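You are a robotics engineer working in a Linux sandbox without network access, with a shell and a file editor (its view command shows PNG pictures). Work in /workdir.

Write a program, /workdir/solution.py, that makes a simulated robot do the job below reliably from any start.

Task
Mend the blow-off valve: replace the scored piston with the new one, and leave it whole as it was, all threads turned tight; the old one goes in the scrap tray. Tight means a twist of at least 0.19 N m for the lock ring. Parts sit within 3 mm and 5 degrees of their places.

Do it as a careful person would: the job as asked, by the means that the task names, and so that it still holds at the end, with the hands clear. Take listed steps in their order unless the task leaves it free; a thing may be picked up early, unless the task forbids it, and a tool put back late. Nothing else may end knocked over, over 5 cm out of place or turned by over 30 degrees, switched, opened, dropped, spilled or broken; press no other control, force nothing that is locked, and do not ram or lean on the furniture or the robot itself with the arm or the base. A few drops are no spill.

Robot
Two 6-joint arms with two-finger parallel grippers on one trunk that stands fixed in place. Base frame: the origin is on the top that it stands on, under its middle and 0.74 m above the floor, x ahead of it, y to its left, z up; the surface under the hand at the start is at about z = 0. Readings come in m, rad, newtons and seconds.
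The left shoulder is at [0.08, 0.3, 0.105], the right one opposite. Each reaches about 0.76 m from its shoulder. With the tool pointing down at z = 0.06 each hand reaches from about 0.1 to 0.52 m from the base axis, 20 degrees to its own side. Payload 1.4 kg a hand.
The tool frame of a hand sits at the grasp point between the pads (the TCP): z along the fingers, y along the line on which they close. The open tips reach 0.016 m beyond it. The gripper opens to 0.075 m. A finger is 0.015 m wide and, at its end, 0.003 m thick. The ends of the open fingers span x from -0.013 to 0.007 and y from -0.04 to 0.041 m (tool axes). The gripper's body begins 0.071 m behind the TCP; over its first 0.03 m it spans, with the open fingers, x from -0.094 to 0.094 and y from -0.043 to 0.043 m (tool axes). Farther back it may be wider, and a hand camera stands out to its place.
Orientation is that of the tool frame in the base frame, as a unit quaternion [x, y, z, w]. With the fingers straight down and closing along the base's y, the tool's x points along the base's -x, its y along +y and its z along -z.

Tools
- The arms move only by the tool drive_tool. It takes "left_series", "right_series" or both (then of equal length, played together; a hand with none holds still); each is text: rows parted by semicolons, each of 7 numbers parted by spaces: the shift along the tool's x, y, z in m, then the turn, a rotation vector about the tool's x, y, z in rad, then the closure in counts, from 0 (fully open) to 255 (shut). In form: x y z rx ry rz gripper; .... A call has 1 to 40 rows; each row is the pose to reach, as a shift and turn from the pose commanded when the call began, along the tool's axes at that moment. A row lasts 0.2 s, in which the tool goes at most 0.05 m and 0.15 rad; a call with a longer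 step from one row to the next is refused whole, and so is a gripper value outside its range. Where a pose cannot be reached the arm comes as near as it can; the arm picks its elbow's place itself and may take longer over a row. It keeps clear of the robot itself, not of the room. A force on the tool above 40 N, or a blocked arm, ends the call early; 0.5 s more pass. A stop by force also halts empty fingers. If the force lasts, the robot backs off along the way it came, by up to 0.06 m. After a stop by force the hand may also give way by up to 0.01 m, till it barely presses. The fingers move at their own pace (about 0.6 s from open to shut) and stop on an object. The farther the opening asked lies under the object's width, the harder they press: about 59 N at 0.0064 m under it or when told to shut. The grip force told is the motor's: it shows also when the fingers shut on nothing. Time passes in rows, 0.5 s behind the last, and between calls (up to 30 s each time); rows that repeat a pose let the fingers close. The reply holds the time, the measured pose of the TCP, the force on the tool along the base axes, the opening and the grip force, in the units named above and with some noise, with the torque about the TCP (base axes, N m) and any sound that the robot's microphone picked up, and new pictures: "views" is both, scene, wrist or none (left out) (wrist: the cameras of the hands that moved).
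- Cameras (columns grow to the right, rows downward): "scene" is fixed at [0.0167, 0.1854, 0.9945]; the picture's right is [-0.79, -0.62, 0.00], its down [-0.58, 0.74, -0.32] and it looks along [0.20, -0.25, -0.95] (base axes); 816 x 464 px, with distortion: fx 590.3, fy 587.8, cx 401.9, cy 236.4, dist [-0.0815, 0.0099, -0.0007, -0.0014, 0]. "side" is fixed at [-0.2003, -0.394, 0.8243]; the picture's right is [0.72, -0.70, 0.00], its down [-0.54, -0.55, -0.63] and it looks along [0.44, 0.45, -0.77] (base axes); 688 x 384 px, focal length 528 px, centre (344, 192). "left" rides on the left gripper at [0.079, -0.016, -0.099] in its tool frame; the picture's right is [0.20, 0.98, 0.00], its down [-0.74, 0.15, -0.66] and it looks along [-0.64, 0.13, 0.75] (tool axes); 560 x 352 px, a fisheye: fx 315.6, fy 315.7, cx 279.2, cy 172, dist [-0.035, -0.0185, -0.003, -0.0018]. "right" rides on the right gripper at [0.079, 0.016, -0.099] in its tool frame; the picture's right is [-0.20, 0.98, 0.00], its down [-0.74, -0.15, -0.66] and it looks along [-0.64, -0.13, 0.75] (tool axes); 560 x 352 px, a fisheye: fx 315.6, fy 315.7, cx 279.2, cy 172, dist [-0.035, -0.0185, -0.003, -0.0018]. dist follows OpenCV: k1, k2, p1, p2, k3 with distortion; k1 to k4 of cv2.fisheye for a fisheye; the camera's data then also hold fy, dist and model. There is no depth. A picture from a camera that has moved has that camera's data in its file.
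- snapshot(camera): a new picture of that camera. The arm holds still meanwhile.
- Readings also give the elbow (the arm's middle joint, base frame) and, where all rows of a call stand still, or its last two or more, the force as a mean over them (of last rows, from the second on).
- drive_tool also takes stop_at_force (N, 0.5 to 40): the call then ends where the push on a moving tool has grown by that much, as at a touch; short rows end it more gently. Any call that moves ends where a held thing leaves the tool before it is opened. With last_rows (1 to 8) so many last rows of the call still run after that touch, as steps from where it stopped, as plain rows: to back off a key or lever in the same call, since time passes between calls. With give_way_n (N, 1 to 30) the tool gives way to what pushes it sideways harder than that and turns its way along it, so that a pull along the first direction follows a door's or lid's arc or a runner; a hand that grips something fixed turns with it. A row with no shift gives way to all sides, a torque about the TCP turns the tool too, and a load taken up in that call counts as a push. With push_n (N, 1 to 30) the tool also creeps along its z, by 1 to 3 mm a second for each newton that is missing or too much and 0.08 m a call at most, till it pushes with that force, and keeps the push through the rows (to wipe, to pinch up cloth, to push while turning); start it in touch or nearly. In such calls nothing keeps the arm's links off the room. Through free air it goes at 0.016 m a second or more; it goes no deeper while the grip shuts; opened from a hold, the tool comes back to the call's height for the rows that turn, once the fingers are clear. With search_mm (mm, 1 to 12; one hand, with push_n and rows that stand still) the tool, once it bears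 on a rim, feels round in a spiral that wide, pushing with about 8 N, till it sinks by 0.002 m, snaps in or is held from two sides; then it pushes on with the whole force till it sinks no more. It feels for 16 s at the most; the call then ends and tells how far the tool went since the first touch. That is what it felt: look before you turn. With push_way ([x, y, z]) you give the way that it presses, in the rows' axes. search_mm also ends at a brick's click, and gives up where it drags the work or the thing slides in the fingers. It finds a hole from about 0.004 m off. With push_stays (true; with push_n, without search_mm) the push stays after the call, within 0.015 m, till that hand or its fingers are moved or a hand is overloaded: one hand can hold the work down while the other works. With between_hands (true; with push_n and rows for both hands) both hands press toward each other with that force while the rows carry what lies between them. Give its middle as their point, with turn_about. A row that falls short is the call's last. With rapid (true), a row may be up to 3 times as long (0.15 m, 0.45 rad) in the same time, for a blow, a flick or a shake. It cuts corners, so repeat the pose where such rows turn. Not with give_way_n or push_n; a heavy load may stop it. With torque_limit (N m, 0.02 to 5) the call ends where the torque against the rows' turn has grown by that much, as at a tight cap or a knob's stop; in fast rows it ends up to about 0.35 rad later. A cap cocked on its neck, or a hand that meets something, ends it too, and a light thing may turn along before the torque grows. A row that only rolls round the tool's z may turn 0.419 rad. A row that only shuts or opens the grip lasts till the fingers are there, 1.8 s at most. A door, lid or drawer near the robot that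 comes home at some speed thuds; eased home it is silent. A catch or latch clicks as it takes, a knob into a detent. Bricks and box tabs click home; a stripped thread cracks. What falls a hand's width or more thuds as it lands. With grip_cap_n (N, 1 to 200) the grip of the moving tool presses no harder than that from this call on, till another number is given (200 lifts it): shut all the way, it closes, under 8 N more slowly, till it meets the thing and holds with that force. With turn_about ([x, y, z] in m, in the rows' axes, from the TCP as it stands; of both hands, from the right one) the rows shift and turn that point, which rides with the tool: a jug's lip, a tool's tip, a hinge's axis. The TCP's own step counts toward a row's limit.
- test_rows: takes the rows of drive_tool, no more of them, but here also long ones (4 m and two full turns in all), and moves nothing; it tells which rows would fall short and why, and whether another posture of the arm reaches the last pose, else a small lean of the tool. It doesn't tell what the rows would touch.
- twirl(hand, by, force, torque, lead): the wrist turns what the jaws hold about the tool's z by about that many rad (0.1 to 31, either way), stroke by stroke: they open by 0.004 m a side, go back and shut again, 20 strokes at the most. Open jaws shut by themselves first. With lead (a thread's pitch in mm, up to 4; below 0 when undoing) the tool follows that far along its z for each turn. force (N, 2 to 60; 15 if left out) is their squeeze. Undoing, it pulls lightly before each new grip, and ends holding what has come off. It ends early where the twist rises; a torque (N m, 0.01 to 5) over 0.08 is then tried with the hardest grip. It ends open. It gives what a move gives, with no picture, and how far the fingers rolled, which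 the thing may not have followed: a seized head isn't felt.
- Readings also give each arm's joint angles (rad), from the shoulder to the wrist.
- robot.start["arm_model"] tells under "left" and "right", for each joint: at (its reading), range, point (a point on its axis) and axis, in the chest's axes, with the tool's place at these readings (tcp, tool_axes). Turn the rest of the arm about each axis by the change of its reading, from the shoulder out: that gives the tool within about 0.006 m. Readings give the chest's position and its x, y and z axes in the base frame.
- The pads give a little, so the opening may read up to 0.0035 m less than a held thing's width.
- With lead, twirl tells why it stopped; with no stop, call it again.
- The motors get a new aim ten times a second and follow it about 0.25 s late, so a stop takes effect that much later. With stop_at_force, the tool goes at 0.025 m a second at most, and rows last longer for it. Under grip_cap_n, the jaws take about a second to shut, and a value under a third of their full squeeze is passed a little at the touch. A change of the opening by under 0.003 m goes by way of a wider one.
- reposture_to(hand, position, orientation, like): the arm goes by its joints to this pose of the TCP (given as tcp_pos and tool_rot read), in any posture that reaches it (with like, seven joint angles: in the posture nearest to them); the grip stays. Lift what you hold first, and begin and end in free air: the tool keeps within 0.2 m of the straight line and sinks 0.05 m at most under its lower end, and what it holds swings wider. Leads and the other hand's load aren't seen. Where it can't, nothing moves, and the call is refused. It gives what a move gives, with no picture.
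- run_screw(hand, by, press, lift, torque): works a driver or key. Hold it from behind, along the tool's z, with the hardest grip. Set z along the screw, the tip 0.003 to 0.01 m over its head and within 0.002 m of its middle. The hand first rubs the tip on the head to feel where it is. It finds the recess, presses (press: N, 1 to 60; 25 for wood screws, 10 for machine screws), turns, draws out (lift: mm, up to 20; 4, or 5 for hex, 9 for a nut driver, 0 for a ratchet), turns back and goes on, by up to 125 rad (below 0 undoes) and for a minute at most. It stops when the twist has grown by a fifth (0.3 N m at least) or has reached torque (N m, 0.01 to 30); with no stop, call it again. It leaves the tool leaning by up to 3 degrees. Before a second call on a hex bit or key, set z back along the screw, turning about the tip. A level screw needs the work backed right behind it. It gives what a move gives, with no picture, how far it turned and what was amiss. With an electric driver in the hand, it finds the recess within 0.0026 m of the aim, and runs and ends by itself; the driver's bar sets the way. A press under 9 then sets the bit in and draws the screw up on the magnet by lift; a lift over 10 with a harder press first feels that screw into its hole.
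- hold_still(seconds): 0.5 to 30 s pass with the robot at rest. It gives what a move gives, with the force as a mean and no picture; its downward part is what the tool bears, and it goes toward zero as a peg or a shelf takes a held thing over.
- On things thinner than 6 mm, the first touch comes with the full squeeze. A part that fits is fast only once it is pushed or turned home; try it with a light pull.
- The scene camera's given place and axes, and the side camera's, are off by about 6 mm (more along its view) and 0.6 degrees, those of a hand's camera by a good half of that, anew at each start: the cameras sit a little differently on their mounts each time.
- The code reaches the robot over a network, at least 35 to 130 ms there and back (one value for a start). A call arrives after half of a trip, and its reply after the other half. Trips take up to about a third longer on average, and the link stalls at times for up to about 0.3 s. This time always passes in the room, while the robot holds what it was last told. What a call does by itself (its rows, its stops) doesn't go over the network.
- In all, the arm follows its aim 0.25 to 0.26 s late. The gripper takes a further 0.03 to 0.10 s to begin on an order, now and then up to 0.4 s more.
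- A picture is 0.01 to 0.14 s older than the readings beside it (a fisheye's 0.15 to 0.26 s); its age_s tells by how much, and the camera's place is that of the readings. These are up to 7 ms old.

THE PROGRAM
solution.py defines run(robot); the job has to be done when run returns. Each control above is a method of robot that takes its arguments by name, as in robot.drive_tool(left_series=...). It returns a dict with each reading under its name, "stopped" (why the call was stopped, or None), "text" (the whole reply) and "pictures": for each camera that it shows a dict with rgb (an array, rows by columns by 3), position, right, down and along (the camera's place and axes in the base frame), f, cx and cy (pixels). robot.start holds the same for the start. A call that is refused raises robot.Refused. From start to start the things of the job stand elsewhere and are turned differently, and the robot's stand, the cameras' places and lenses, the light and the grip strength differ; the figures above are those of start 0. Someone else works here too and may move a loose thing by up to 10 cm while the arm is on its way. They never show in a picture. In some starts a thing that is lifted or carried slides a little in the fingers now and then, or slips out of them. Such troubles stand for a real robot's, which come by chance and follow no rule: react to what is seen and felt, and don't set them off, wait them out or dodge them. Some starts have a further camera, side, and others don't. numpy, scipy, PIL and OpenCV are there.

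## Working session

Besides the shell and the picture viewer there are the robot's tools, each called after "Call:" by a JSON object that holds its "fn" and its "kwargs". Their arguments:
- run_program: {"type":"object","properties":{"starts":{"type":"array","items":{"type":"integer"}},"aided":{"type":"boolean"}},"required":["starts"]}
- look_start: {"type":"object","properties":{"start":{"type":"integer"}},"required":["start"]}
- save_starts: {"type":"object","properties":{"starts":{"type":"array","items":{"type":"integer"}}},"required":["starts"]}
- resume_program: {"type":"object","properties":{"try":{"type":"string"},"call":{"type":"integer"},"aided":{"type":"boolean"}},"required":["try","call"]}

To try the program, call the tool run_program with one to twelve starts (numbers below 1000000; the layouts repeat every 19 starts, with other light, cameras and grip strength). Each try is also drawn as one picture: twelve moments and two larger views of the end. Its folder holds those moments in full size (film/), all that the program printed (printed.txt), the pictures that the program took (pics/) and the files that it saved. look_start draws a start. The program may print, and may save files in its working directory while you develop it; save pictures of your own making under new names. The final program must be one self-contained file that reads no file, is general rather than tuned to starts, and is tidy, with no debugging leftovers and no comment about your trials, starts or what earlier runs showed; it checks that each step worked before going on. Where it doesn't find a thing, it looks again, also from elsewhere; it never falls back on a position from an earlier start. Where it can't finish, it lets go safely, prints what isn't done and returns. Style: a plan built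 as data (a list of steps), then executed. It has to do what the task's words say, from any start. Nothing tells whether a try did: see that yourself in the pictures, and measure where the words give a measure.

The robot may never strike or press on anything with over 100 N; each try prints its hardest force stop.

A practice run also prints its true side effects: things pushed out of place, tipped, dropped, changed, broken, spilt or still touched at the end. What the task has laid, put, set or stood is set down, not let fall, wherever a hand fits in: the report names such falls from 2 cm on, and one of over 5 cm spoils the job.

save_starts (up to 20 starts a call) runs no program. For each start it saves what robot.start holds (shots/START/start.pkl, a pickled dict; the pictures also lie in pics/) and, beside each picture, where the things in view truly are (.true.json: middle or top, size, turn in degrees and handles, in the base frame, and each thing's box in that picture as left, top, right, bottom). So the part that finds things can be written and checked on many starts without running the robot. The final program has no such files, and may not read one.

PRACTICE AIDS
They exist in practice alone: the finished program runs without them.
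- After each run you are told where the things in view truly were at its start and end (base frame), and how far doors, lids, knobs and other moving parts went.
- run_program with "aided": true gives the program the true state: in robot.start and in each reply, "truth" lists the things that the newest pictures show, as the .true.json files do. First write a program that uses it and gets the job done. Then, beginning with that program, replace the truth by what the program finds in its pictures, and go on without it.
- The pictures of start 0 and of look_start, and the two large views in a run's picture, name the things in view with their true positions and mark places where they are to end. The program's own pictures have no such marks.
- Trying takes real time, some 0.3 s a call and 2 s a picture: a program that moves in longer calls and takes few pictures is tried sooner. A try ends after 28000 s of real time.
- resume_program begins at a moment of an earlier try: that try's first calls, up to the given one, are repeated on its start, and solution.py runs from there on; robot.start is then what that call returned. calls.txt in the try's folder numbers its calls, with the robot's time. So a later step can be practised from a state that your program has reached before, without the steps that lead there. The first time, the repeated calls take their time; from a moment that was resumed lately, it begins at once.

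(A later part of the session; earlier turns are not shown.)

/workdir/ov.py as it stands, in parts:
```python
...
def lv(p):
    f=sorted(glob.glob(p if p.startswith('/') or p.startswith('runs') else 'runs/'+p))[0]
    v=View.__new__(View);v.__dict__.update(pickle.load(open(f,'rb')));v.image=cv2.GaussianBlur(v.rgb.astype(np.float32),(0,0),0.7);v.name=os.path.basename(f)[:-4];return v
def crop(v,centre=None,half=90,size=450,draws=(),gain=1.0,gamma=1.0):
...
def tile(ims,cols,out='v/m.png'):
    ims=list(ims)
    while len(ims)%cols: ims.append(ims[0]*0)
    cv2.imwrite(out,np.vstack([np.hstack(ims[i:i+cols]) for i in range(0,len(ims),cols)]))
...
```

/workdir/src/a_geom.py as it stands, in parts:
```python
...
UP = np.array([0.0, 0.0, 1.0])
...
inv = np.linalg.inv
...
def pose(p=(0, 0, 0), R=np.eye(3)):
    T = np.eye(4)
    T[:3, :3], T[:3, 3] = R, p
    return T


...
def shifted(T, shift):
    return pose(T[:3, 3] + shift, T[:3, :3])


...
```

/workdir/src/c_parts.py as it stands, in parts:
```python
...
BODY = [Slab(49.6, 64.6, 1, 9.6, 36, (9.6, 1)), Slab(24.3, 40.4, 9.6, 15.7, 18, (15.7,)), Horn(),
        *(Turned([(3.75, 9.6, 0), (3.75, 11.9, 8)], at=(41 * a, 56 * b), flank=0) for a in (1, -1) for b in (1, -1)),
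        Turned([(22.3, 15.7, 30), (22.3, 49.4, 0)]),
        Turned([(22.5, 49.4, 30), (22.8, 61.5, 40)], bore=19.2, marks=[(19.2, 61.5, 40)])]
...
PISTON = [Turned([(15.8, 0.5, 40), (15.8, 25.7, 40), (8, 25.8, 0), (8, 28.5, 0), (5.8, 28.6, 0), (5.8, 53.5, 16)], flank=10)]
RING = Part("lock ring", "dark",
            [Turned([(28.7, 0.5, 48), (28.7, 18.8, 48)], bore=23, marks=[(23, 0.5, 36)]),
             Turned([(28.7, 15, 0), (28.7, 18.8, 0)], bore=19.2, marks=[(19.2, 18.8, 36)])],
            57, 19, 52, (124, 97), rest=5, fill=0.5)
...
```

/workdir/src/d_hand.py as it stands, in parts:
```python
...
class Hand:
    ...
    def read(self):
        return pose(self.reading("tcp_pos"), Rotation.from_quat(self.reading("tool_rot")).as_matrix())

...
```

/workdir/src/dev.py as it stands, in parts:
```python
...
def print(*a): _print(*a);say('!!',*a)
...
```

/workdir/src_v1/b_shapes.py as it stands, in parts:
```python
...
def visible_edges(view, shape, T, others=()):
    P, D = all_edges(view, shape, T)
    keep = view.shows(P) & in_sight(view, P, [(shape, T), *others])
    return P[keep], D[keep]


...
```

```bash
cd /workdir && cat ov.py t1.py ev.py t5.py t8.py; ls runs | tail -30; ls runs/013_* | head -40
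```

```text
"offline helpers on top of src"
import glob,pickle,os,sys
for f in sorted(glob.glob('/workdir/src/[a-z]_*.py')): exec(compile(open(f).read(),f,'exec'))
np.set_printoptions(precision=2,suppress=True,linewidth=200)
def lv(p):
    f=sorted(glob.glob(p if p.startswith('/') or p.startswith('runs') else 'runs/'+p))[0]
    v=View.__new__(View);v.__dict__.update(pickle.load(open(f,'rb')));v.image=cv2.GaussianBlur(v.rgb.astype(np.float32),(0,0),0.7);v.name=os.path.basename(f)[:-4];return v
def crop(v,centre=None,half=90,size=450,draws=(),gain=1.0,gamma=1.0):
    c=np.array([280,176.]) if centre is None else (v.project(centre) if len(centre)==3 else np.array(centre,float))
    s=size/2/half;sg=-1 if v.fisheye else 1
    M=np.array([[sg*s,0,size/2-sg*s*c[0]],[0,sg*s,size/2-sg*s*c[1]]])
    im=cv2.warpAffine(v.rgb[...,::-1].copy(),M,(size,size),flags=cv2.INTER_CUBIC)
    im=np.clip(255*(im/255.*gain)**gamma,0,255).astype(np.uint8)
    for P,col in draws:
        if len(P)==0: continue
        uv=(v.project(P) if np.shape(P)[1]==3 else np.array(P))@M[:,:2].T+M[:,2]
        for u in uv: cv2.circle(im,(int(u[0]*16),int(u[1]*16)),16,col,-1,cv2.LINE_AA,4)
    cv2.putText(im,getattr(v,'name',''),(3,14),0,0.5,(0,255,255),1)
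    return im
def tile(ims,cols,out='v/m.png'):
    ims=list(ims)
    while len(ims)%cols: ims.append(ims[0]*0)
    cv2.imwrite(out,np.vstack([np.hstack(ims[i:i+cols]) for i in range(0,len(ims),cols)]))
def full(v,scale=1,draws=()):
    im=cv2.resize(v.rgb[...,::-1].copy(),None,fx=scale,fy=scale,interpolation=cv2.INTER_CUBIC)
    for P,col in draws:
        if len(P)==0: continue
        for u in ((v.project(P) if np.shape(P)[1]==3 else np.array(P))+.5)*scale-.5: cv2.circle(im,(int(u[0]*16),int(u[1]*16)),14,col,-1,cv2.LINE_AA,4)
    if v.fisheye: im=im[::-1,::-1].copy()
    cv2.putText(im,getattr(v,'name',''),(3,14),0,0.5,(0,255,255),1)
    return im
import types
def state(p):
    sys.modules.setdefault('<run_path>',types.ModuleType('<run_path>')).__dict__.update(globals())
    return pickle.load(open(sorted(glob.glob('runs/'+p))[0],'rb'))
def dims(make,p0,obs,sig=1.5,blurs=(3,2,1.3,.9,.7,.7),spread=None,fixed=()):
    "make(p)->shape; obs=[(view,T,others,spread)]; fits p (mm) with each pose free within its spread"
    names=list(p0);p=np.array([p0[k] for k in names],float);pp=p.copy();Ts=[o[1] for o in obs];n=len(p)
    sg=np.array([1e-3 if k in fixed else sig for k in names])
    for blur in blurs:
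        N=n+6*len(obs);A=np.zeros((N,N));b=np.zeros(N);A[:n,:n]=np.diag(sg**-2);b[:n]=(pp-p)/sg**2;sups=[]
        for i,(v,T0,others,spr) in enumerate(obs):
            T=Ts[i];mk=lambda q:make(**dict(zip(names,q)))
            sh=mk(p);P,D=all_edges(v,sh,T);keep=v.shows(P)&in_sight(v,P,[(sh,T),*others]);P,D=P[keep],D[keep]
            uv,nm=edge_normals(v,P,D);off,cl=edge_candidates(v,uv,nm,np.ceil(2.5*blur))
            t,s=nearest_edges(off,cl,np.zeros(len(P)),blur);sups.append(s.mean())
            J=np.zeros((len(P),N));J[:,n+6*i:n+6*i+6]=edge_jacobian(v,P,uv,nm,T[:3,3])
            for k in range(n):
                q=p.copy();q[k]+=.01;J[:,k]=((v.project(all_edges(v,mk(q),T)[0][keep])-uv)*nm).sum(1)/.01
            W=J.T*s/(1.5*blur)**2;A+=W@J;b+=W@t
            pr=np.asarray(spr,float)**-2;sl=slice(n+6*i,n+6*i+6);A[sl,sl]+=np.diag(pr);b[sl]+=pr*gap(T0,T)
        x=np.linalg.solve(A,b);p=p+x[:n];Ts=[nudge(T,x[n+6*i:n+6*i+6]) for i,T in enumerate(Ts)]
    sd=np.sqrt(np.diag(np.linalg.inv(A)))[:n]
    print({k:'%.2f±%.2f'%(a,s) for k,a,s in zip(names,p,sd)},np.array(sups))
    return make(**dict(zip(names,p))),Ts
import json
def shot(n,cam='scene'):
    st=pickle.load(open(f'shots/{n}/start.pkl','rb'))
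    if cam not in st['pictures']: return None,None
    v=View(st['pictures'][cam]);v.name=f'{n}{cam}'
    t=json.load(open(glob.glob(f'shots/{n}/pics/*{cam}.true.json')[0]));return v,t
def job_of(run,n):
    sys.modules.setdefault('<run_path>',types.ModuleType('<run_path>')).__dict__.update(globals())
    class U(pickle.Unpickler):
        def persistent_load(s,k): return globals()[k]
    return U(open(f'runs/{run}/state_{n}.pkl','rb')).load()[0]
import pickle,sys,numpy as np
def load(r):
    f=open(f'runs/{r}/log.pkl','rb');st=pickle.load(f);L=[]
    while True:
        try: L.append(pickle.load(f))
        except EOFError: break
    return st,L
if __name__=='__main__':
  for s in (1,7,8,9,13):
    st,L=load(f'011_start{s}')
    print(s,[t for t in st['truth'] if 'ring' in t['name'] and 'spring' not in t['name']])
  st,L=load('011_start7')
  for n,name,kw,r,p in L[352:362]:
    print(n,name,[ (t['centre'],t['yaw']) for t in r.get('truth',[]) if t['name']=='lock ring'])
  print(L[353][3]['text'])
"true events in a run: things that move unheld, or in the hand"
import pickle,sys,glob,numpy as np
from scipy.spatial.transform import Rotation
from t1 import load
np.set_printoptions(precision=1,suppress=True,linewidth=200)
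def events(run):
    st,L=load(run);last={t['name']:(0,t) for t in st.get('truth',[]) if 'centre' in t};rel={}
    for n,name,kw,r,p in L:
        r=st={**st,'stopped':None,**r}
        for t in r.get('truth',[]):
            if 'centre' not in t: continue
            k=t['name'];c=np.array(t['centre']);heldby=None
            for h in 'left','right':
                if r[h+'_finger_force']>4 and r[h+'_width']>0.005 and np.linalg.norm(c-r[h+'_tcp_pos'])<0.045 and abs(r[h+'_width']-{'lock ring':.057,'valve dome':.0365,'spring seat':.0273,'piston spring':.0244,'new piston':.0113,'scored piston':.0113}.get(k,1))<.006: heldby=h
            if heldby:
                R=Rotation.from_quat(r[heldby+'_tool_rot']);q=R.inv().apply(c-r[heldby+'_tcp_pos'])*1e3
                if k in rel and (abs(q[2]-rel[k][0][2])>2.5 or abs(t['tilt']-rel[k][1])>3): print('  ',run,n,'t%.0f'%r['time_s'],'in hand',k,rel[k],'->',q,t['tilt'],'z',c[2])
                rel[k]=(q,t['tilt'])
            else:
                was=rel.pop(k,None)
                if k in last:
                    d=np.linalg.norm(c-last[k][1]['centre'])
                    if d>0.004 or abs(t['tilt']-last[k][1]['tilt'])>4: print('  ',run,last[k][0],n,'t%.0f'%r['time_s'],'DROP' if was else 'MOVED',k,last[k][1]['centre'],last[k][1]['tilt'],'->',t['centre'],t['tilt'],'| tcp',r['left_tcp_pos'],r['right_tcp_pos'])
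            last[k]=(n,t)
        if r.get('stopped'): print('  ',run,n,'STOP',r['stopped'][:80])
if __name__=='__main__':
  for a in sys.argv[1:]:
    for d in sorted(glob.glob('runs/'+a)): events(d[5:])
from t1 import load
import glob,re,collections
std=re.compile(r'^(time_s|(left|right)_(tcp_pos|tool_rot|wrist_force|ft_torque|width|finger_force|joint angles|elbow|mean force)|chest|taken|(left|right) joints allow)')
keys=collections.Counter()
for d in sorted(glob.glob('runs/013_*')):
    st,L=load(d[5:]);c=0
    for n,name,kw,r,p in L:
        keys.update(r.keys())
        x=[l for l in r['text'].split('\n') if l and not std.match(l)]
        if x and c<4: c+=1;print(d,n,name,x)
print(keys)
exec(open('ov.py').read())
from t1 import load
np.set_printoptions(precision=2)
for d in sorted(glob.glob('runs/01[013]_*')):
    run=d[5:];st,L=load(run)
    ns=sorted(int(f.split('_')[-1][:-4]) for f in glob.glob(d+'/state_*.pkl'))
    try: j=job_of(run,ns[-1])
    except Exception as e: print(run,e);continue
    for h in j.hands:
        if h.name not in j.trained: continue
        q=np.array([r[h.name+'_joint angles'] for n,name,kw,r,p in L if 'time_s' in r])[:,h.chain.used]
        print(run,h.name[0],'off',h.offsets[:6]/DEG,h.offsets[6:]*1e3,'q4 top',np.sort(q[:,3])[::-1][[0,2,5]].round(3).tolist(),'true',(q[:,3].max()+h.offsets[3]).round(3),'q6',q[:,5].min(),q[:,5].max())
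005_start0
006_start0
007_start0
008_start0
009_start0
010_start0
010_start11
010_start16
010_start5
011_start0
011_start1
011_start10
011_start13
011_start3
011_start7
011_start8
011_start9
012_start7
013_start10
013_start11
013_start12
013_start14
013_start15
013_start16
013_start17
013_start18
013_start2
013_start3
013_start4
013_start6
runs/013_start10:
calls.txt
film
film.png
log.pkl
out.txt
pics
printed.txt
solution.py
state_0.pkl
state_105.pkl
state_125.pkl
state_142.pkl
state_163.pkl
state_6.pkl
state_87.pkl
views

runs/013_start11:
calls.txt
film
film.png
log.pkl
out.txt
pics
printed.txt
solution.py
state_0.pkl
state_106.pkl
state_124.pkl
state_141.pkl
state_212.pkl
state_6.pkl
state_86.pkl
views

runs/013_start12:
calls.txt
film
film.png
```

```bash
cd /workdir && grep -h -B4 -A1 "lift_of new piston" runs/013_*/out.txt | grep -v "^--" | cut -c1-170 | head -120
```

```text
#239 5 t452 l [  0.6   0.1 114.1] tilt [-0.1 -0.2] roll -0 F [5.4, -3.9, 1.2] Tz 0.04 w 33.2 0.0
      fit valve 0.82 [ 1.4 -0.8  0.7 -0.3 -0.3  0.2] at 
      fit scored piston 0.81 [ 1.6 -1.1 -3.6  0.1 -0.  -0. ] at [326.5  94.7  26.4]
      fit scored piston 0.80 [ 1.5 -1.  -7.1  0.  -0.1 -0. ] at [326.4  94.8  26.9]
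      lift_of new piston None
      truth new piston [315  80  57] y-114 t0
#241 9 t454 l [  0.1   1.1 156.5] tilt [ 1.6 -1.4] roll -0 F [-0.1, -0.4, 0.1] Tz 0.01 w 33.2 0.1
      fit valve 0.83 [ 0.4  1.  -0.6  0.3  0.2  0. ] at 
      fit scored piston 0.83 [ 0.3 -0.6 -4.   0.8  2.5  0. ] at [325.3  95.2  26.1]
      fit scored piston 0.82 [ 0.2 -0.5 -7.3  0.8  2.4  0. ] at [325.1  95.3  26.7]
      lift_of new piston None
      truth new piston [315  80  57] y-114 t0
#261 13 t492 l [ -0.3   0.5 154.8] tilt [ 1.6 -1.1] roll 0 F [-0.3, 0.0, -0.9] Tz 0.0 w 33.2 0.0
      fit valve 0.82 [ 0.  -0.6 -0.1 -0.  -0.1 -0.1] at 
      fit scored piston 0.80 [ 1.2 -0.8 -3.5 -0.3  0.2 -0. ] at [326.1  95.   26.5]
      fit scored piston 0.80 [ 1.1 -0.8 -6.9 -0.3  0.1  0. ] at [326.   95.1  27.1]
      lift_of new piston None
      truth new piston [315  80  57] y-114 t0
#208 4 t410 l [ -1.9  -2.2 114.1] tilt [-0.1 -0.5] roll 87 F [1.2, 0.0, -1.0] Tz -0.07 w 33.0 0.1
      fit valve 0.77 [-0.2 -0.5  0.3 -0.2 -0.2 -0. ] at 
      fit scored piston 0.80 [ 0.7  1.7 -2.5  0.3  0.4 -0. ] at [323.9  29.8  27.5]
      fit scored piston 0.80 [ 0.7  1.6 -6.2  0.4  0.3 -0. ] at [323.9  29.7  27.8]
      lift_of new piston -0.0021819588365831234
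      truth new piston [315  30  57] y-170 t0
#226 4 t430 r [ -0.1  -2.5 113. ] tilt [ 0.2 -0.7] roll 52 F [-0.2, 0.0, -0.8] Tz -0.01 w 33.0 0.1
      fit valve 0.80 [ 0.2 -0.   0.  -0.1 -0.2 -0.1] at 
      fit scored piston 0.78 [ 0.1  1.6 -3.1  0.1  0.3  0. ] at [333.9 -63.1  26.9]
      fit scored piston 0.78 [ 0.1  1.5 -6.6  0.2  0.2  0. ] at [333.8 -63.3  27.4]
      lift_of new piston -0.002606696896718202
      truth new piston [315 -70  57] y-152 t0
#188 5 t352 l [ -0.3  -0.  112.7] tilt [-0.5  0.2] roll 0 F [-1.2, 0.5, -0.4] Tz -0.02 w 32.9 0.0
      fit valve 0.77 [ 0.4 -0.1  0.2  0.1 -0.1 -0. ] at 
      fit scored piston 0.77 [ 2.1 -1.3 -3.9 -0.8 -0.2  0. ] at [322.1  87.1  26.1]
      fit scored piston 0.77 [ 0.  -0.2 -6.2  0.9  3.   0. ] at [320.   88.2  27.8]
      lift_of new piston None
      truth new piston [315  80  57] y-60 t0
#190 9 t355 l [  0.3   1.1 156.5] tilt [0. 0.] roll -0 F [-0.1, -0.1, -0.9] Tz -0.04 w 32.9 0.1
      fit valve 0.80 [ 0.9  0.1 -0.2 -0.   0.1  0. ] at 
      fit scored piston 0.78 [ 1.2 -0.8 -3.  -0.4  0.1 -0. ] at [321.2  87.6  27. ]
      fit scored piston 0.78 [ 1.  -0.7 -6.7 -0.4  0.1  0. ] at [321.   87.7  27.3]
      lift_of new piston -0.0026809142245540415
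      truth new piston [315  80  57] y-60 t0
#182 5 t330 l [ -0.1  -0.2 111.4] tilt [-0.1  0.2] roll 0 F [0.1, 1.1, -0.7] Tz -0.03 w 33.0 0.0
      fit valve 0.78 [-0.2 -0.1 -0.   0.2 -0.  -0.2] at 
      fit scored piston 0.80 [ 1.8 -1.4 -3.2 -0.3 -0.1 -0. ] at [213.8 119.1  26.8]
      fit scored piston 0.79 [ 1.7 -1.3 -7.  -0.3 -0.2  0. ] at [213.8 119.1  27. ]
      lift_of new piston None
      truth new piston [215 130  57] y49 t0
#184 9 t333 l [ -0.2  -0.1 155.6] tilt [-0. -0.] roll 0 F [-1.8, 0.0, -1.3] Tz -0.04 w 33.0 0.1
      fit valve 0.80 [0.5 0.8 0.5 0.1 0.  0.2] at 
      fit scored piston 0.76 [ 1.2 -1.1 -3.4 -0.5  0.4 -0. ] at [213.3 119.4  26.6]
      fit scored piston 0.75 [ 1.1 -1.  -6.9 -0.6  0.3 -0. ] at [213.2 119.4  27.1]
      lift_of new piston None
      truth new piston [215 130  57] y49 t0
#185 4 t350 r [ -1.2  -1.8 113.8] tilt [ 0.1 -0.4] roll -0 F [-0.5, -0.2, -0.7] Tz -0.05 w 33.0 0.0
      fit valve 0.74 [-0.3  0.2 -0.4 -0.  -0.   0.1] at 
      fit scored piston 0.78 [ 0.8  0.7 -1.4  0.4  0.1  0. ] at [213.9 -19.   28.6]
      fit scored piston 0.78 [ 0.7  0.6 -5.   0.4  0.1 -0. ] at [213.8 -19.1  29. ]
      lift_of new piston -0.0014136623017031238
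      truth new piston [215 -20  57] y-138 t0
#224 5 t436 l [ -0.7   0.8 113.3] tilt [-0.3 -0.2] roll -0 F [-0.3, 0.9, -1.6] Tz 0.0 w 33.0 0.0
      fit valve 0.79 [ 0.  -0.2  0.3  0.1 -0.  -0.1] at 
      fit scored piston 0.78 [ 1.8 -1.3 -3.4 -0.1  0.6  0. ] at [328.3  38.3  26.6]
      fit scored piston 0.76 [ 1.3 -0.9 -6.8  0.5  1.3  0. ] at [327.8  38.7  27.2]
      lift_of new piston None
      truth new piston [315  30  57] y-118 t0
#226 9 t439 l [  0.5  -2.3 156.7] tilt [ 1.5 -1.9] roll -0 F [-4.2, 3.9, -3.0] Tz 0.09 w 33.0 0.1
      fit valve 0.80 [-0.3  0.8  0.3  0.2  0.2 -0. ] at 
      fit scored piston 0.79 [ 1.5 -0.9 -3.2 -0.2  0.5 -0. ] at [328.   38.7  26.8]
      fit scored piston 0.79 [ 1.4 -0.9 -6.7 -0.3  0.4 -0. ] at [327.9  38.8  27.3]
      lift_of new piston None
      truth new piston [315  30  57] y-118 t0
#251 6 t492 l [  1.8  -1.3 154.3] tilt [ 1.7 -1.5] roll -0 F [1.7, -1.0, 0.8] Tz -0.01 w 33.0 0.1
      fit valve 0.81 [ 0.3 -0.3  0.4  0.   0.  -0. ] at 
      fit scored piston 0.81 [ 1.7 -1.  -2.7 -0.6 -0.2 -0. ] at [328.1  38.7  27.4]
      fit scored piston 0.81 [ 1.6 -0.9 -6.1 -0.6 -0.4  0. ] at [328.   38.8  27.9]
      lift_of new piston -0.0026521377720306084
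      truth new piston [315  30  57] y-118 t0
#203 5 t385 l [  0.   -0.3 112.2] tilt [0.1 0.5] roll -34 F [-0.4, -0.6, -0.8] Tz 0.03 w 33.0 0.0
      fit valve 0.78 [-0.1  0.1  0.4  0.1 -0.   0.2] at 
      fit scored piston 0.79 [ 0.5 -2.  -3.5 -0.3  0.5  0. ] at [259.1  37.9  26.5]
      fit scored piston 0.79 [ 0.5 -1.9 -7.2 -0.4  0.4  0. ] at [259.   38.1  26.8]
      lift_of new piston None
      truth new piston [265  30  57] y-153 t0
#205 19 t390 l [  0.1   0.4 157.2] tilt [ 2.3 -2.8] roll 51 F [-2.4, 0.8, -2.4] Tz -0.03 w 33.0 0.0
      fit valve 0.81 [ 1.4 -1.  -1.   0.  -0.1  0.1] at 
      fit scored piston 0.75 [ 1.8  0.2 -3.1 -0.2  0.2 -0. ] at [260.4  40.2  26.9]
      fit scored piston 0.75 [ 1.7  0.2 -6.4 -0.2 -0.  -0. ] at [260.3  40.2  27.6]
      lift_of new piston None
      truth new piston [265  30  57] y-153 t0
#228 17 t438 l [ -0.5  -0.9 154.5] tilt [ 2.7 -3.2] roll -34 F [-4.0, 7.1, -4.2] Tz -0.09 w 33.0 0.1
      fit valve 0.80 [-1.2  0.4  1.5  0.1  0.1 -0.1] at 
      fit scored piston 0.80 [ 0.8 -2.  -4.2 -0.4  0.3 -0. ] at [259.3  37.9  25.8]
      fit scored piston 0.78 [ 0.3 -0.4 -6.9  2.5  1.2  0. ] at [258.9  39.5  27.1]
      lift_of new piston None
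      truth new piston [265  30  57] y-153 t0
#247 17 t475 l [ -0.3  -0.3 155.4] tilt [ 2.3 -3. ] roll 51 F [1.2, -1.9, 0.2] Tz -0.03 w 33.0 0.0
      fit valve 0.82 [ 1.8 -0.4 -1.7 -0.1 -0.1  0.1] at 
      fit scored piston 0.72 [ 1.7  0.4 -2.5 -0.1  0.  -0. ] at [260.3  40.3  27.5]
      fit scored piston 0.72 [ 1.6  0.4 -6.  -0.  -0.1  0. ] at [260.1  40.3  28. ]
      lift_of new piston -0.002044020814730131
      truth new piston [265  30  57] y-153 t0
#210 4 t390 r [ -1.4   0.8 114.9] tilt [ 0.  -0.3] roll 17 F [-3.1, -8.3, -5.1] Tz 0.11 w 32.9 0.0
      fit valve 0.82 [-0.6 -0.1  0.7 -0.3  0.  -0.1] at 
      fit scored piston 0.80 [ 0.4  2.1 -3.3  0.4  0.1 -0. ] at [215.5  27.7  26.7]
      fit scored piston 0.80 [ 0.3  1.9 -7.   0.4  0.1 -0. ] at [215.5  27.5  27. ]
      lift_of new piston None
      truth new piston [215  30  57] y-127 t0
#215 11 t414 l [ -0.5   0.2 154.8] tilt [-0.   0.1] roll -0 F [-1.4, 3.5, -3.0] Tz 0.02 w 46.7 0.1
      fit valve 0.77 [ 0.6  0.2  0.1  0.2 -0.2  0.2] at 
      fit scored piston 0.78 [ 0.8 -1.6 -3.8 -0.1  0.3 -0. ] at [216.   24.   26.2]
      fit scored piston 0.78 [ 0.7 -1.4 -7.2 -0.1  0.2  0. ] at [215.9  24.2  26.8]
      lift_of new piston None
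      truth new piston [215  30  57] y-127 t0
```

```bash
cd /workdir && grep -n "!!" runs/013_start16/out.txt runs/013_start17/out.txt; grep -n -A60 "== 10 screw_on" runs/013_start16/out.txt | cut -c1-200
```

```text
runs/013_start16/out.txt:606:!! screw_on (lock ring): the lock ring does not stand where it should
runs/013_start16/out.txt:645:!! screw_on (lock ring): the lock ring does not stand where it should
runs/013_start16/out.txt:681:!! screw_on (lock ring): the lock ring does not stand where it should
runs/013_start16/out.txt:717:!! screw_on (lock ring): the lock ring does not stand where it should
runs/013_start16/out.txt:753:!! screw_on (lock ring): the lock ring does not stand where it should
runs/013_start16/out.txt:789:!! screw_on (lock ring): the lock ring does not stand where it should
runs/013_start16/out.txt:804:!! in carry_out
runs/013_start17/out.txt:347:!! put_on (new piston): the new piston does not sit in its place
runs/013_start17/out.txt:550:!! screw_on (lock ring): the lock ring does not stand where it should
runs/013_start17/out.txt:592:!! screw_on (lock ring): the lock ring does not stand where it should
runs/013_start17/out.txt:630:!! screw_on (lock ring): the lock ring does not stand where it should
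runs/013_start17/out.txt:668:!! screw_on (lock ring): the lock ring does not stand where it should
runs/013_start17/out.txt:706:!! screw_on (lock ring): the lock ring does not stand where it should
runs/013_start17/out.txt:748:!! screw_on (lock ring): the lock ring does not stand where it should
runs/013_start17/out.txt:763:!! in carry_out
588:== 10 screw_on lock ring real 1089 cpu 35
589--- pick_up lock ring right
590-#311 17 t549 r [-131.8  -19.6  112.4] tilt [0.2 0.2] roll 37 F [-2.3, -4.5, -2.0] Tz 0.0 w 58.8 0.0
591-#312 1 t550 r [-131.6  -19.7  112.4] tilt [0.2 0.3] roll 37 F [0.1, 0.0, -0.3] Tz -0.03 w 74.8 0.0
592-      fit lock ring 0.68 [-0.1 -1.3  0.2 -0.4 -0.6 -0. ] at [199.9 -71.4   1.6]
593-      found lock ring [199.9 -71.4   1.6]
594-      truth lock ring [182 -75  10] y-76 t0
595-#314 2 t551 r [-131.6  -19.7  112.4] tilt [0.2 0.3] roll 37 F [-0.2, 0.5, -0.8] Tz -0.04 w 74.8 0.1
596-#315 11 t554 r [-133.2   -8.3   44.7] tilt [ 0.1 -0. ] roll 35 F [0.4, -0.3, 0.2] Tz 0.05 w 74.8 0.0
597-      fit lock ring 0.65 [-1.2  0.2  0.5 -0.7 -0.3  0. ] at [198.7 -71.2   2.2]
598-      found lock ring [198.7 -71.2   2.2]
599-      truth lock ring [182 -75  10] y-76 t0
600-#317 7 t556 r [-134.5   -7.5   21.9] tilt [-0.  -0.1] roll 34 F [0.8, 1.7, 1.0] Tz -0.02 w 74.8 0.0
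601-      fit lock ring 0.61 [ 0.4  0.2  0.1 -0.5  0.2 -0. ] at [199.1 -71.    2.3]
602-      fit lock ring 0.61 [ 0.2 -0.3  2.2 -0.4  0.2  0. ] at [199.1 -70.9   2.2]
603-      colour lock ring 1.00 0.54
604-      found lock ring None
605-      truth lock ring [182 -75  10] y-76 t0
606-!! screw_on (lock ring): the lock ring does not stand where it should
607--- recover lock ring
608--- free_hand
609--- locate lock ring
610--- park
611-#319 35 t564 r [-187.6 -458.2  153.8] tilt [0.2 0.1] roll 0 F [-1.4, 1.6, -0.6] Tz -0.06 w 74.8 0.0
612-      fit lock ring 0.62 [-3.1  1.3  0.9 -0.3  0.  -0. ] at [ 511.5 -293.2    0.9]
613-      colour lock ring 0.45 0.58
614-      fit lock ring 0.56 [11.9 -6.2 -0.1  0.3 -0.   0. ] at [ 528.8 -192.9   -0.1]
615-      colour lock ring 0.36 0.09
616-      fit lock ring 0.53 [-20.1  -1.7  -0.1  -0.   -0.5  -0. ] at [309.8 -27.9  -0.1]
617-      colour lock ring 0.59 0.14
618-      fit lock ring 0.53 [-18.1  17.3   0.4  -0.2  -0.5   0. ] at [311.1 -90.5   0.4]
619-      colour lock ring 0.45 0.31
620-      fit lock ring 0.82 [-0.9  0.6 -0.7 -0.2 -0.8 -0. ] at [202.2 -71.3  -0.7]
621-      colour lock ring 0.86 0.00
622-      fit lock ring 0.37 [-2.8 10.6  0.  -0.3  0.3  0. ] at [ 187.  -607.1    0. ]
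623-      colour lock ring 0.14 0.39
624-      found lock ring [202.2 -71.3  -0.7]
625-      truth lock ring [182 -75  10] y-76 t0
626--- pick_up lock ring right
627--- park
628-#321 30 t572 r [-131.8  -22.8  109.1] tilt [-0.1 -0.3] roll 36 F [0.4, -0.6, -0.6] Tz -0.02 w 74.8 0.0
629-#322 1 t573 r [-131.7  -22.8  109.1] tilt [-0.1 -0.3] roll 36 F [0.1, -0.8, -1.6] Tz 0.0 w 74.8 0.1
630-      fit lock ring 0.66 [-2.5 -0.2  2.3 -0.5 -0.3 -0. ] at [199.7 -71.4   1.6]
631-      found lock ring [199.7 -71.4   1.6]
632-      truth lock ring [182 -75  10] y-76 t0
633-#324 2 t574 r [-131.4  -22.7  109.1] tilt [-0.2 -0.3] roll 36 F [0.0, 0.4, -0.2] Tz -0.04 w 74.8 0.0
634-#325 11 t577 r [-134.2   -8.5   45.7] tilt [-0.2  0.1] roll 34 F [-1.1, -1.1, -0.8] Tz 0.05 w 74.8 0.0
635-      fit lock ring 0.64 [-0.6  0.4  0.3 -0.6 -0.4 -0. ] at [199.1 -71.    1.9]
636-      found lock ring [199.1 -71.    1.9]
637-      truth lock ring [182 -75  10] y-76 t0
638-#327 8 t580 r [-133.7   -6.5   21.3] tilt [0.1 0.2] roll 34 F [0.2, 1.2, -0.5] Tz 0.04 w 74.8 0.1
639-#328 6 t581 r [-134.7   -7.7   20.3] tilt [-0.1 -0. ] roll 34 F [-0.1, -0.5, -0.8] Tz 0.0 w 74.8 0.1
640-      fit lock ring 0.62 [ 0.1 -0.2  0.5 -0.5 -0.2 -0. ] at [199.1 -71.3   2.4]
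641-      fit lock ring 0.62 [ 0.4 -0.6  2.3 -0.5 -0.2 -0. ] at [199.2 -71.2   2.3]
642-      colour lock ring 1.00 0.53
643-      found lock ring None
644-      truth lock ring [182 -75  10] y-76 t0
645-!! screw_on (lock ring): the lock ring does not stand where it should
646--- recover lock ring
647--- free_hand
648--- locate lock ring
```

```bash
cd /workdir && cat > a1.py <<'E'
exec(open('ov.py').read())
ims=[]
for p in ['013_start11/views/0240*','013_start11/views/0242*','013_start18/views/0183*','013_start6/views/0211*']:
    try: v=lv(p)
    except Exception as e: print(p,e);continue
    T=shifted(v.V,0.03*UP)
    ims.append(crop(v,v.V[:3,3]+0.06*UP,half=70,size=500))
    ims.append(crop(v,v.V[:3,3]+0.06*UP,half=70,size=500,draws=[(visible_edges(v,PISTON,T,[(BODY,v.V)])[0],(0,0,255)),(visible_edges(v,BODY,v.V,[(PISTON,T)])[0],(255,255,0))]))
tile(ims,4)
E
python3 a1.py
```

```text
(no output)
```

View /workdir/v/m.png

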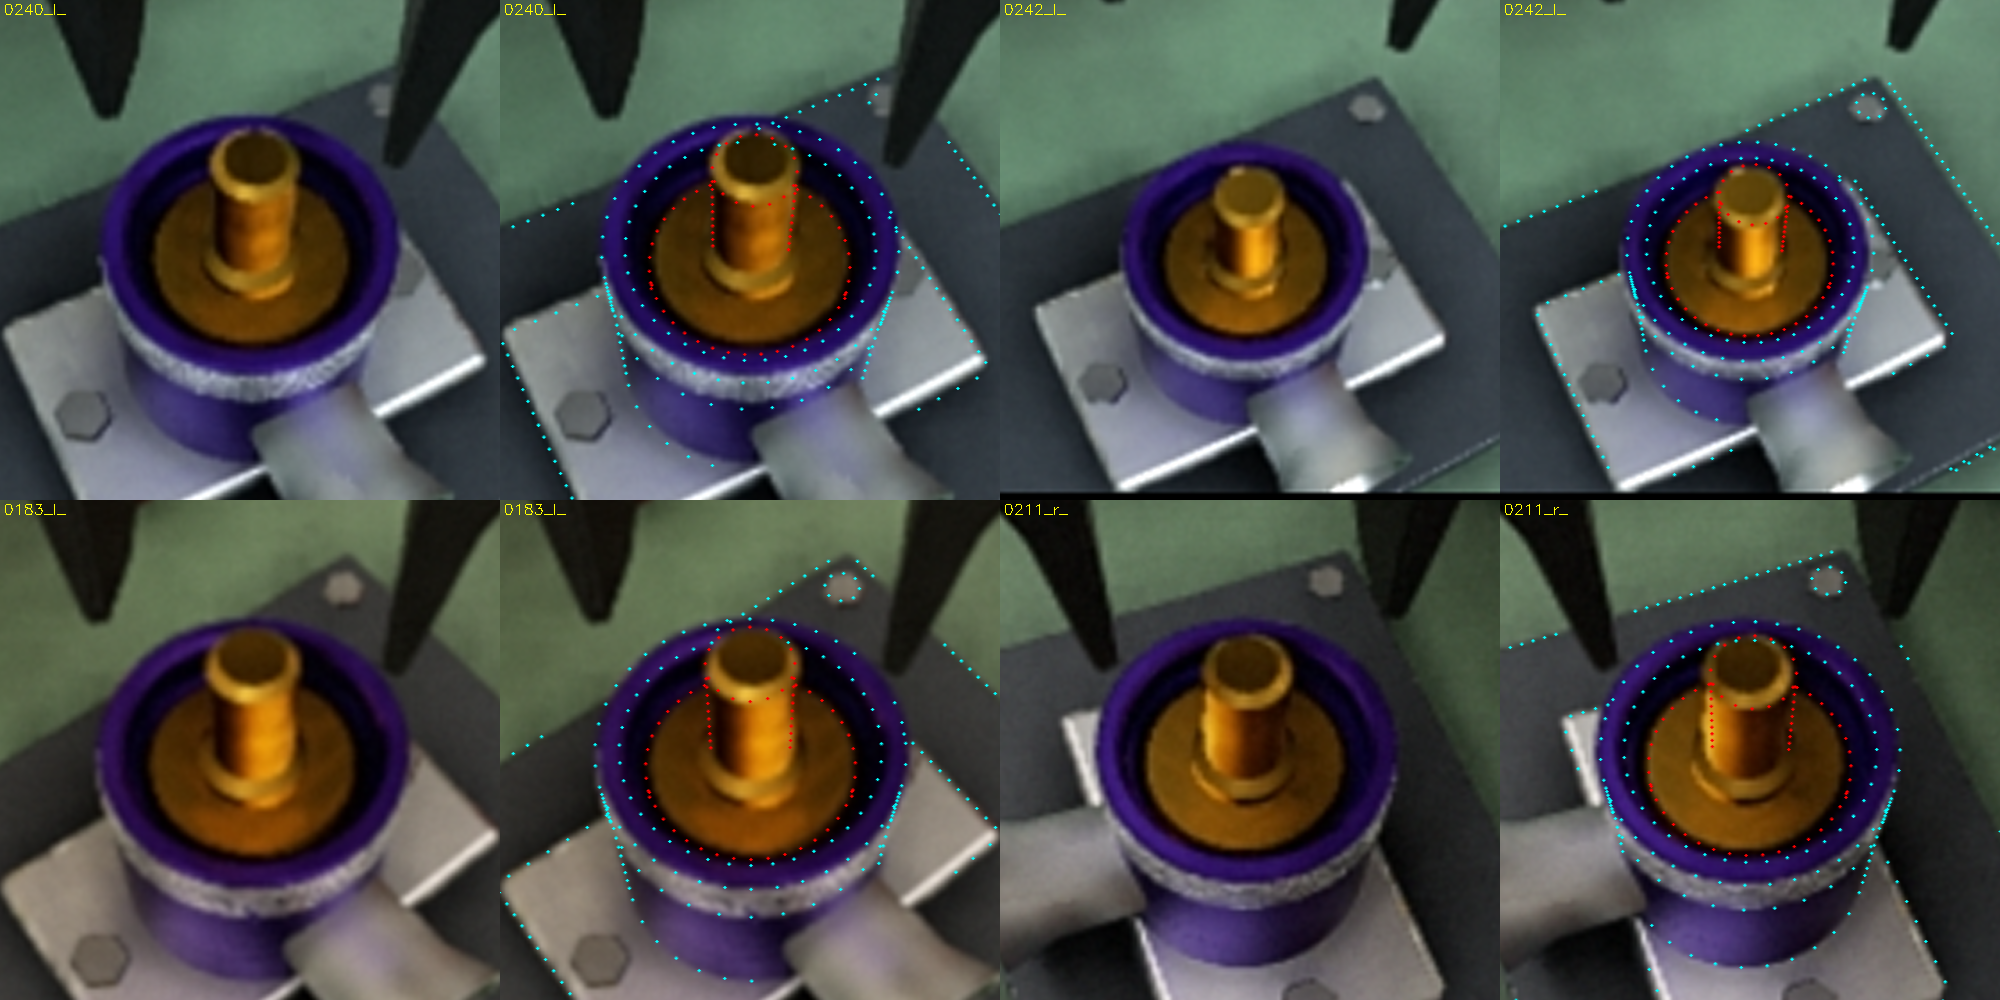

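```bash
cd /workdir && ls runs/013_start11/views | tr '\n' ' '; cat > a1.py <<'E'
exec(open('ov.py').read())
ims=[]
for p in ['013_start11/views/0219*','013_start11/views/022*newp*','013_start11/views/013*scored*','013_start11/views/012[6-9]*']:
    try: v=lv(p)
    except Exception as e: print(p,e);continue
    H=v.T@inv(v.mount)
    T=H@v.hold if v.held else v.loose['new piston'] if '021' in p else shifted(v.V,0.03*UP)
    ims.append(crop(v,T[:3,3]+0.025*UP,half=70,size=500,gamma=.7))
    ims.append(crop(v,T[:3,3]+0.025*UP,half=70,size=500,gamma=.7,draws=[(visible_edges(v,PISTON,T,[(BODY,v.V)])[0],(0,0,255))]))
for p in ['013_start16/views/0313*','013_start16/views/0318*']:
    v=lv(p);T=pose([.1991,-.071,.002])
    ims.append(crop(v,T[:3,3]+0.01*UP,half=110,size=500,gamma=.7))
    ims.append(crop(v,T[:3,3]+0.01*UP,half=110,size=500,gamma=.7,draws=[(visible_edges(v,RING.shape,T,[(BODY,v.V)])[0],(0,0,255))]))
tile(ims,4)
E
python3 a1.py
```

```text
0005_scene.pkl 0006_scene.pkl 0010_l_.pkl 0012_l_.pkl 0014_l_.pkl 0016_l_.pkl 0019_l_.pkl 0021_l_.pkl 0023_l_.pkl 0031_l_.pkl 0039_l_.pkl 0047_l_.pkl 0055_l_.pkl 0063_l_.pkl 0071_l_.pkl 0075_l_lockring.pkl 0077_l_lockring.pkl 0079_l_lockring.pkl 0086_l_.pkl 0089_l_.pkl 0091_l_.pkl 0093_l_.pkl 0095_l_dome.pkl 0097_l_dome.pkl 0099_l_dome.pkl 0106_l_.pkl 0109_l_.pkl 0111_l_.pkl 0113_l_springseat.pkl 0115_l_springseat.pkl 0117_l_springseat.pkl 0124_l_.pkl 0127_l_.pkl 0129_l_.pkl 0131_l_spring.pkl 0133_l_spring.pkl 0135_l_spring.pkl 0141_l_.pkl 0144_l_.pkl 0146_l_.pkl 0148_l_.pkl 0150_l_scoredpiston.pkl 0152_l_scoredpiston.pkl 0154_l_scoredpiston.pkl 0160_l_.pkl 0163_l_.pkl 0166_l_.pkl 0168_l_.pkl 0170_l_scoredpiston.pkl 0173_l_scoredpiston.pkl 0180_l_.pkl 0187_r_.pkl 0189_r_.pkl 0191_r_.pkl 0193_r_.pkl 0196_r_.pkl 0199_r_.pkl 0201_r_.pkl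 0203_r_scoredpiston.pkl 0206_r_scoredpiston.pkl 0212_r_.pkl 0217_l_.pkl 0220_l_.pkl 0222_l_.pkl 0224_l_newpiston.pkl 0227_l_newpiston.pkl 0229_l_newpiston.pkl 0232_l_newpiston.pkl 0237_l_newpiston.pkl 0240_l_.pkl 0242_l_.pkl 0245_scene.pkl 0246_side.pkl 0247_scene.pkl 0249_l_.pkl 0251_l_.pkl 0253_l_.pkl 0255_l_.pkl 0257_l_.pkl 0260_l_.pkl 0262_l_.pkl 0265_scene.pkl 0266_side.pkl 0267_scene.pkl 0269_l_.pkl 0271_l_.pkl 0273_l_.pkl 0275_l_.pkl 0277_l_.pkl 0279_l_.pkl 0281_l_.pkl 0284_r_.pkl 0286_r_.pkl 0288_r_.pkl 0290_r_.pkl 0292_r_.pkl 0294_r_.pkl 0296_r_.pkl 013_start11/views/0219* list index out of range
013_start11/views/013*scored* list index out of range
```

View /workdir/v/m.png

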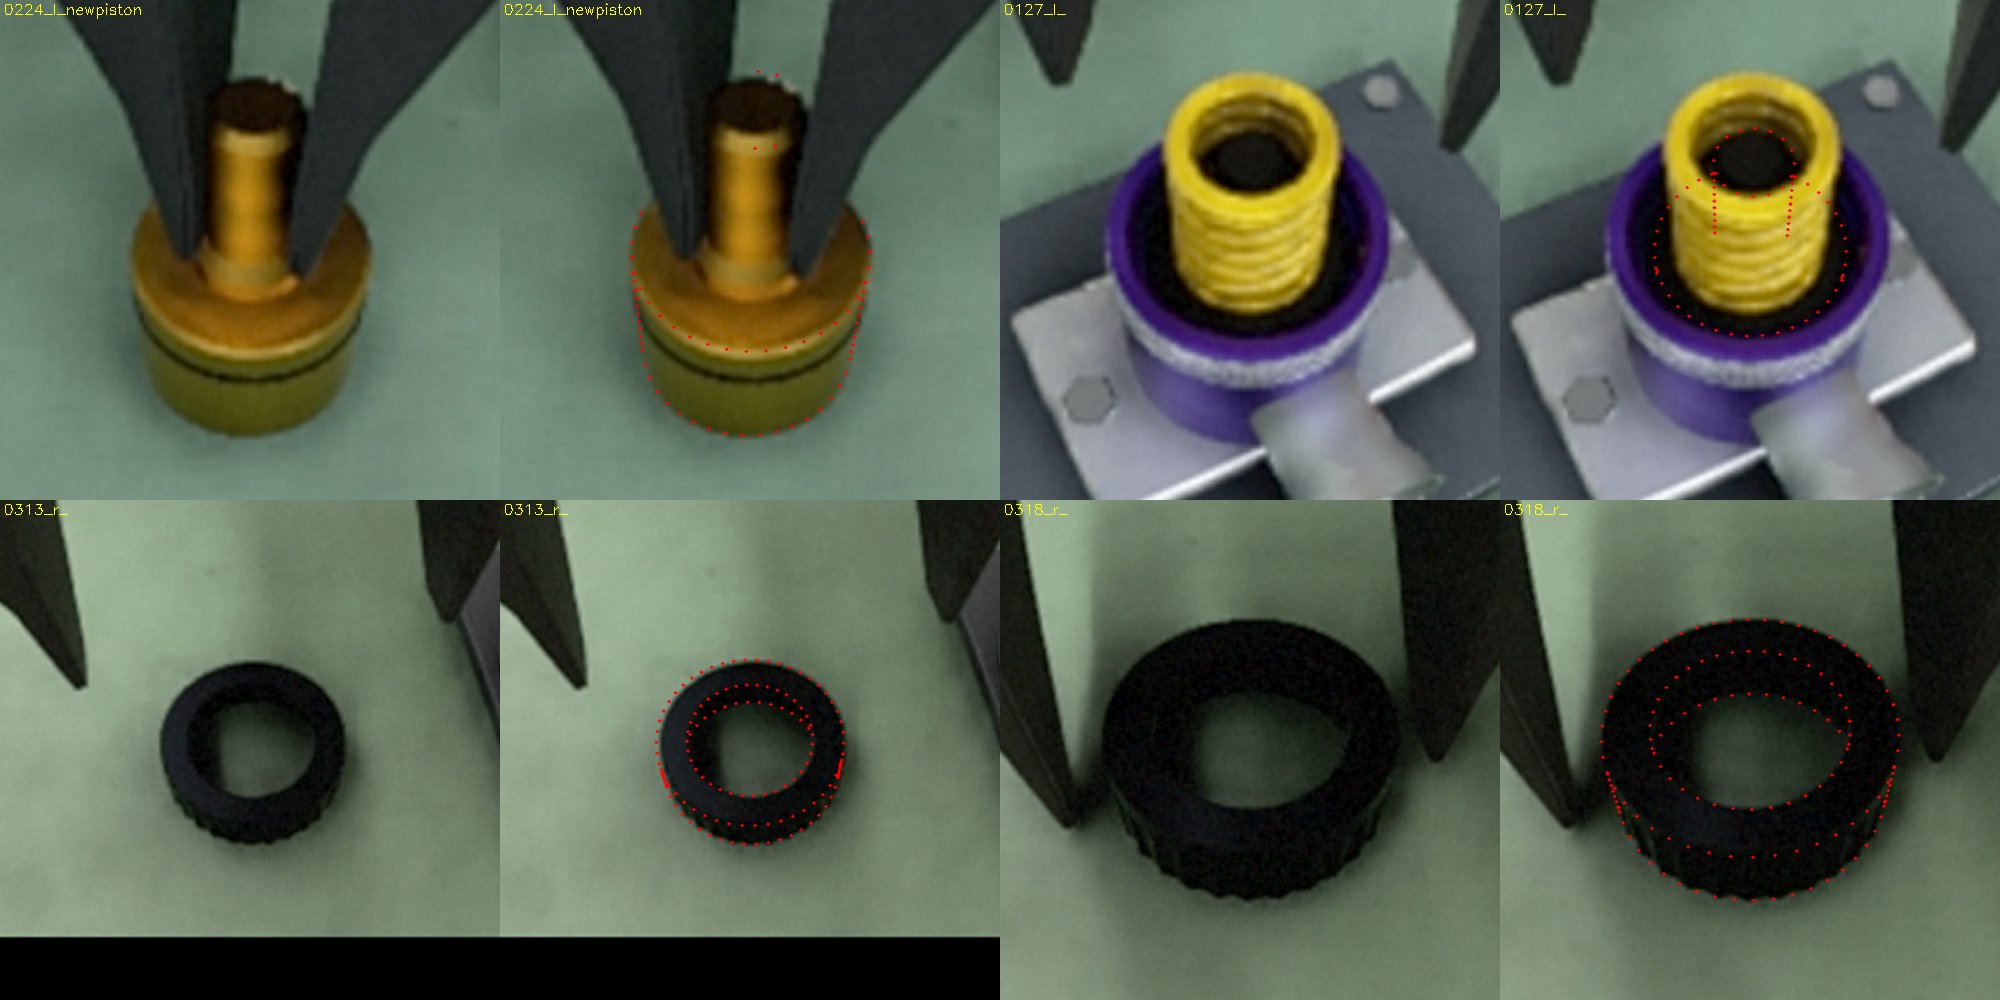

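```bash
cd /workdir && cat > a2.py <<'E'
import re,glob,collections,numpy as np
np.set_printoptions(precision=2,suppress=True,linewidth=200)
S=collections.defaultdict(list);Lf=collections.defaultdict(list);H=collections.defaultdict(list);V=[]
num=lambda s:[float(x) for x in re.findall(r'-?\d+\.\d*',s)]
for f in sorted(glob.glob('runs/01[13]_*/out.txt')):
    L=open(f).read().split('\n')
    for i,l in enumerate(L):
        if l.startswith('      found') and L[i-1].startswith('      fit') and not L[i-2].startswith('      colour'):
            S[re.match(r' +found ([a-z ]+)',l)[1]].append(num(L[i-1])[0])
        if l.startswith('      lift_of'):
            a,b=num(L[i-2]),num(L[i-1]);b[3]+=4
            Lf[re.match(r' +lift_of ([a-z ]+)',l)[1]].append(max(a,b)[:7])
        if l.startswith('      hold') and L[i-1].startswith('      fit'):
            H[re.match(r' +fit ([a-z ]+)',L[i-1])[1]].append(num(L[i-1])[0])
        if l.startswith('      fit valve'): V.append(num(l)[0])
for k,v in S.items(): print('find',k,len(v),np.percentile(v,[0,5,25,50,100]))
for k,v in H.items(): print('hold',k,len(v),np.percentile(v,[0,5,25,50,100]))
print('valve',len(V),np.percentile(V,[0,1,5,25,50,100]))
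for k,v in Lf.items(): print('lift',k,len(v));print(np.percentile(v,[0,10,50,90,100],axis=0))
E
python3 a2.py
```

```text
find lock ring  46 [0.62 0.63 0.66 0.68 0.82]
find dome  37 [0.64 0.66 0.69 0.71 0.79]
find spring seat  31 [0.73 0.78 0.82 0.84 0.85]
find spring  30 [0.77 0.78 0.81 0.82 0.85]
find scored piston  23 [0.58 0.67 0.74 0.78 0.83]
find new piston  54 [0.18 0.72 0.76 0.79 0.86]
hold lock ring  68 [0.52 0.58 0.67 0.71 0.79]
hold dome  83 [0.29 0.69 0.73 0.76 0.82]
hold spring seat  65 [0.78 0.8  0.84 0.85 0.86]
hold spring  71 [0.72 0.76 0.79 0.81 0.85]
hold scored piston  118 [0.52 0.59 0.76 0.8  0.86]
valve 1228 [0.67 0.7  0.72 0.77 0.79 0.86]
lift lock ring  24
[[ 0.7  -1.7  -1.   -1.8  -1.8  -1.4   0.  ]
 [ 0.72 -1.17 -0.77 -1.57 -0.67 -1.24  0.  ]
 [ 0.78 -0.55  0.05 -0.05  0.55 -0.55  0.  ]
 [ 0.81  0.24  0.4   5.14  1.11  0.64  0.  ]
 [ 0.83  1.    0.9   6.8   1.4   1.5   0.  ]]
lift new piston  19
[[ 0.72  0.1  -2.   -4.2  -0.8  -0.2   0.  ]
 [ 0.76  0.38 -1.66 -3.92 -0.52 -0.12  0.  ]
 [ 0.79  1.2  -0.9  -3.2  -0.2   0.2   0.  ]
 [ 0.81  1.8   1.62 -2.5   0.4   0.52  0.  ]
 [ 0.83  2.1   2.1  -1.4   0.8   2.5   0.  ]]
lift spring  6
[[ 0.78 -0.3  -0.3  -0.6  -0.4  -0.5   0.  ]
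 [ 0.79 -0.25 -0.25 -0.55 -0.4  -0.45 -0.  ]
 [ 0.81 -0.1  -0.05 -0.1   0.05 -0.05  0.  ]
 [ 0.81  0.3   0.5   0.5   0.5   0.5   0.  ]
 [ 0.82  0.6   0.7   0.5   0.5   0.7   0.  ]]
lift spring seat  6
[[ 0.78 -0.5  -0.1  -1.5  -0.9  -1.    0.  ]
 [ 0.79 -0.5  -0.05 -1.4  -0.85 -1.    0.  ]
 [ 0.81 -0.25  0.25 -0.75 -0.05 -0.5   0.  ]
 [ 0.82 -0.05  0.65 -0.1   1.5   0.45  0.  ]
 [ 0.82  0.    0.8  -0.1   1.6   0.8   0.  ]]
lift dome  8
[[ 0.72 -0.3  -0.6  -1.7  -0.9  -1.3   0.  ]
 [ 0.73 -0.16 -0.25 -1.63 -0.48 -0.6  -0.  ]
 [ 0.74  0.35  0.4  -1.1  -0.2  -0.3   0.  ]
 [ 0.76  0.72  0.66  1.29  0.3   0.23  0.  ]
 [ 0.77  1.    0.8   1.5   0.3   0.3   0.  ]]
```

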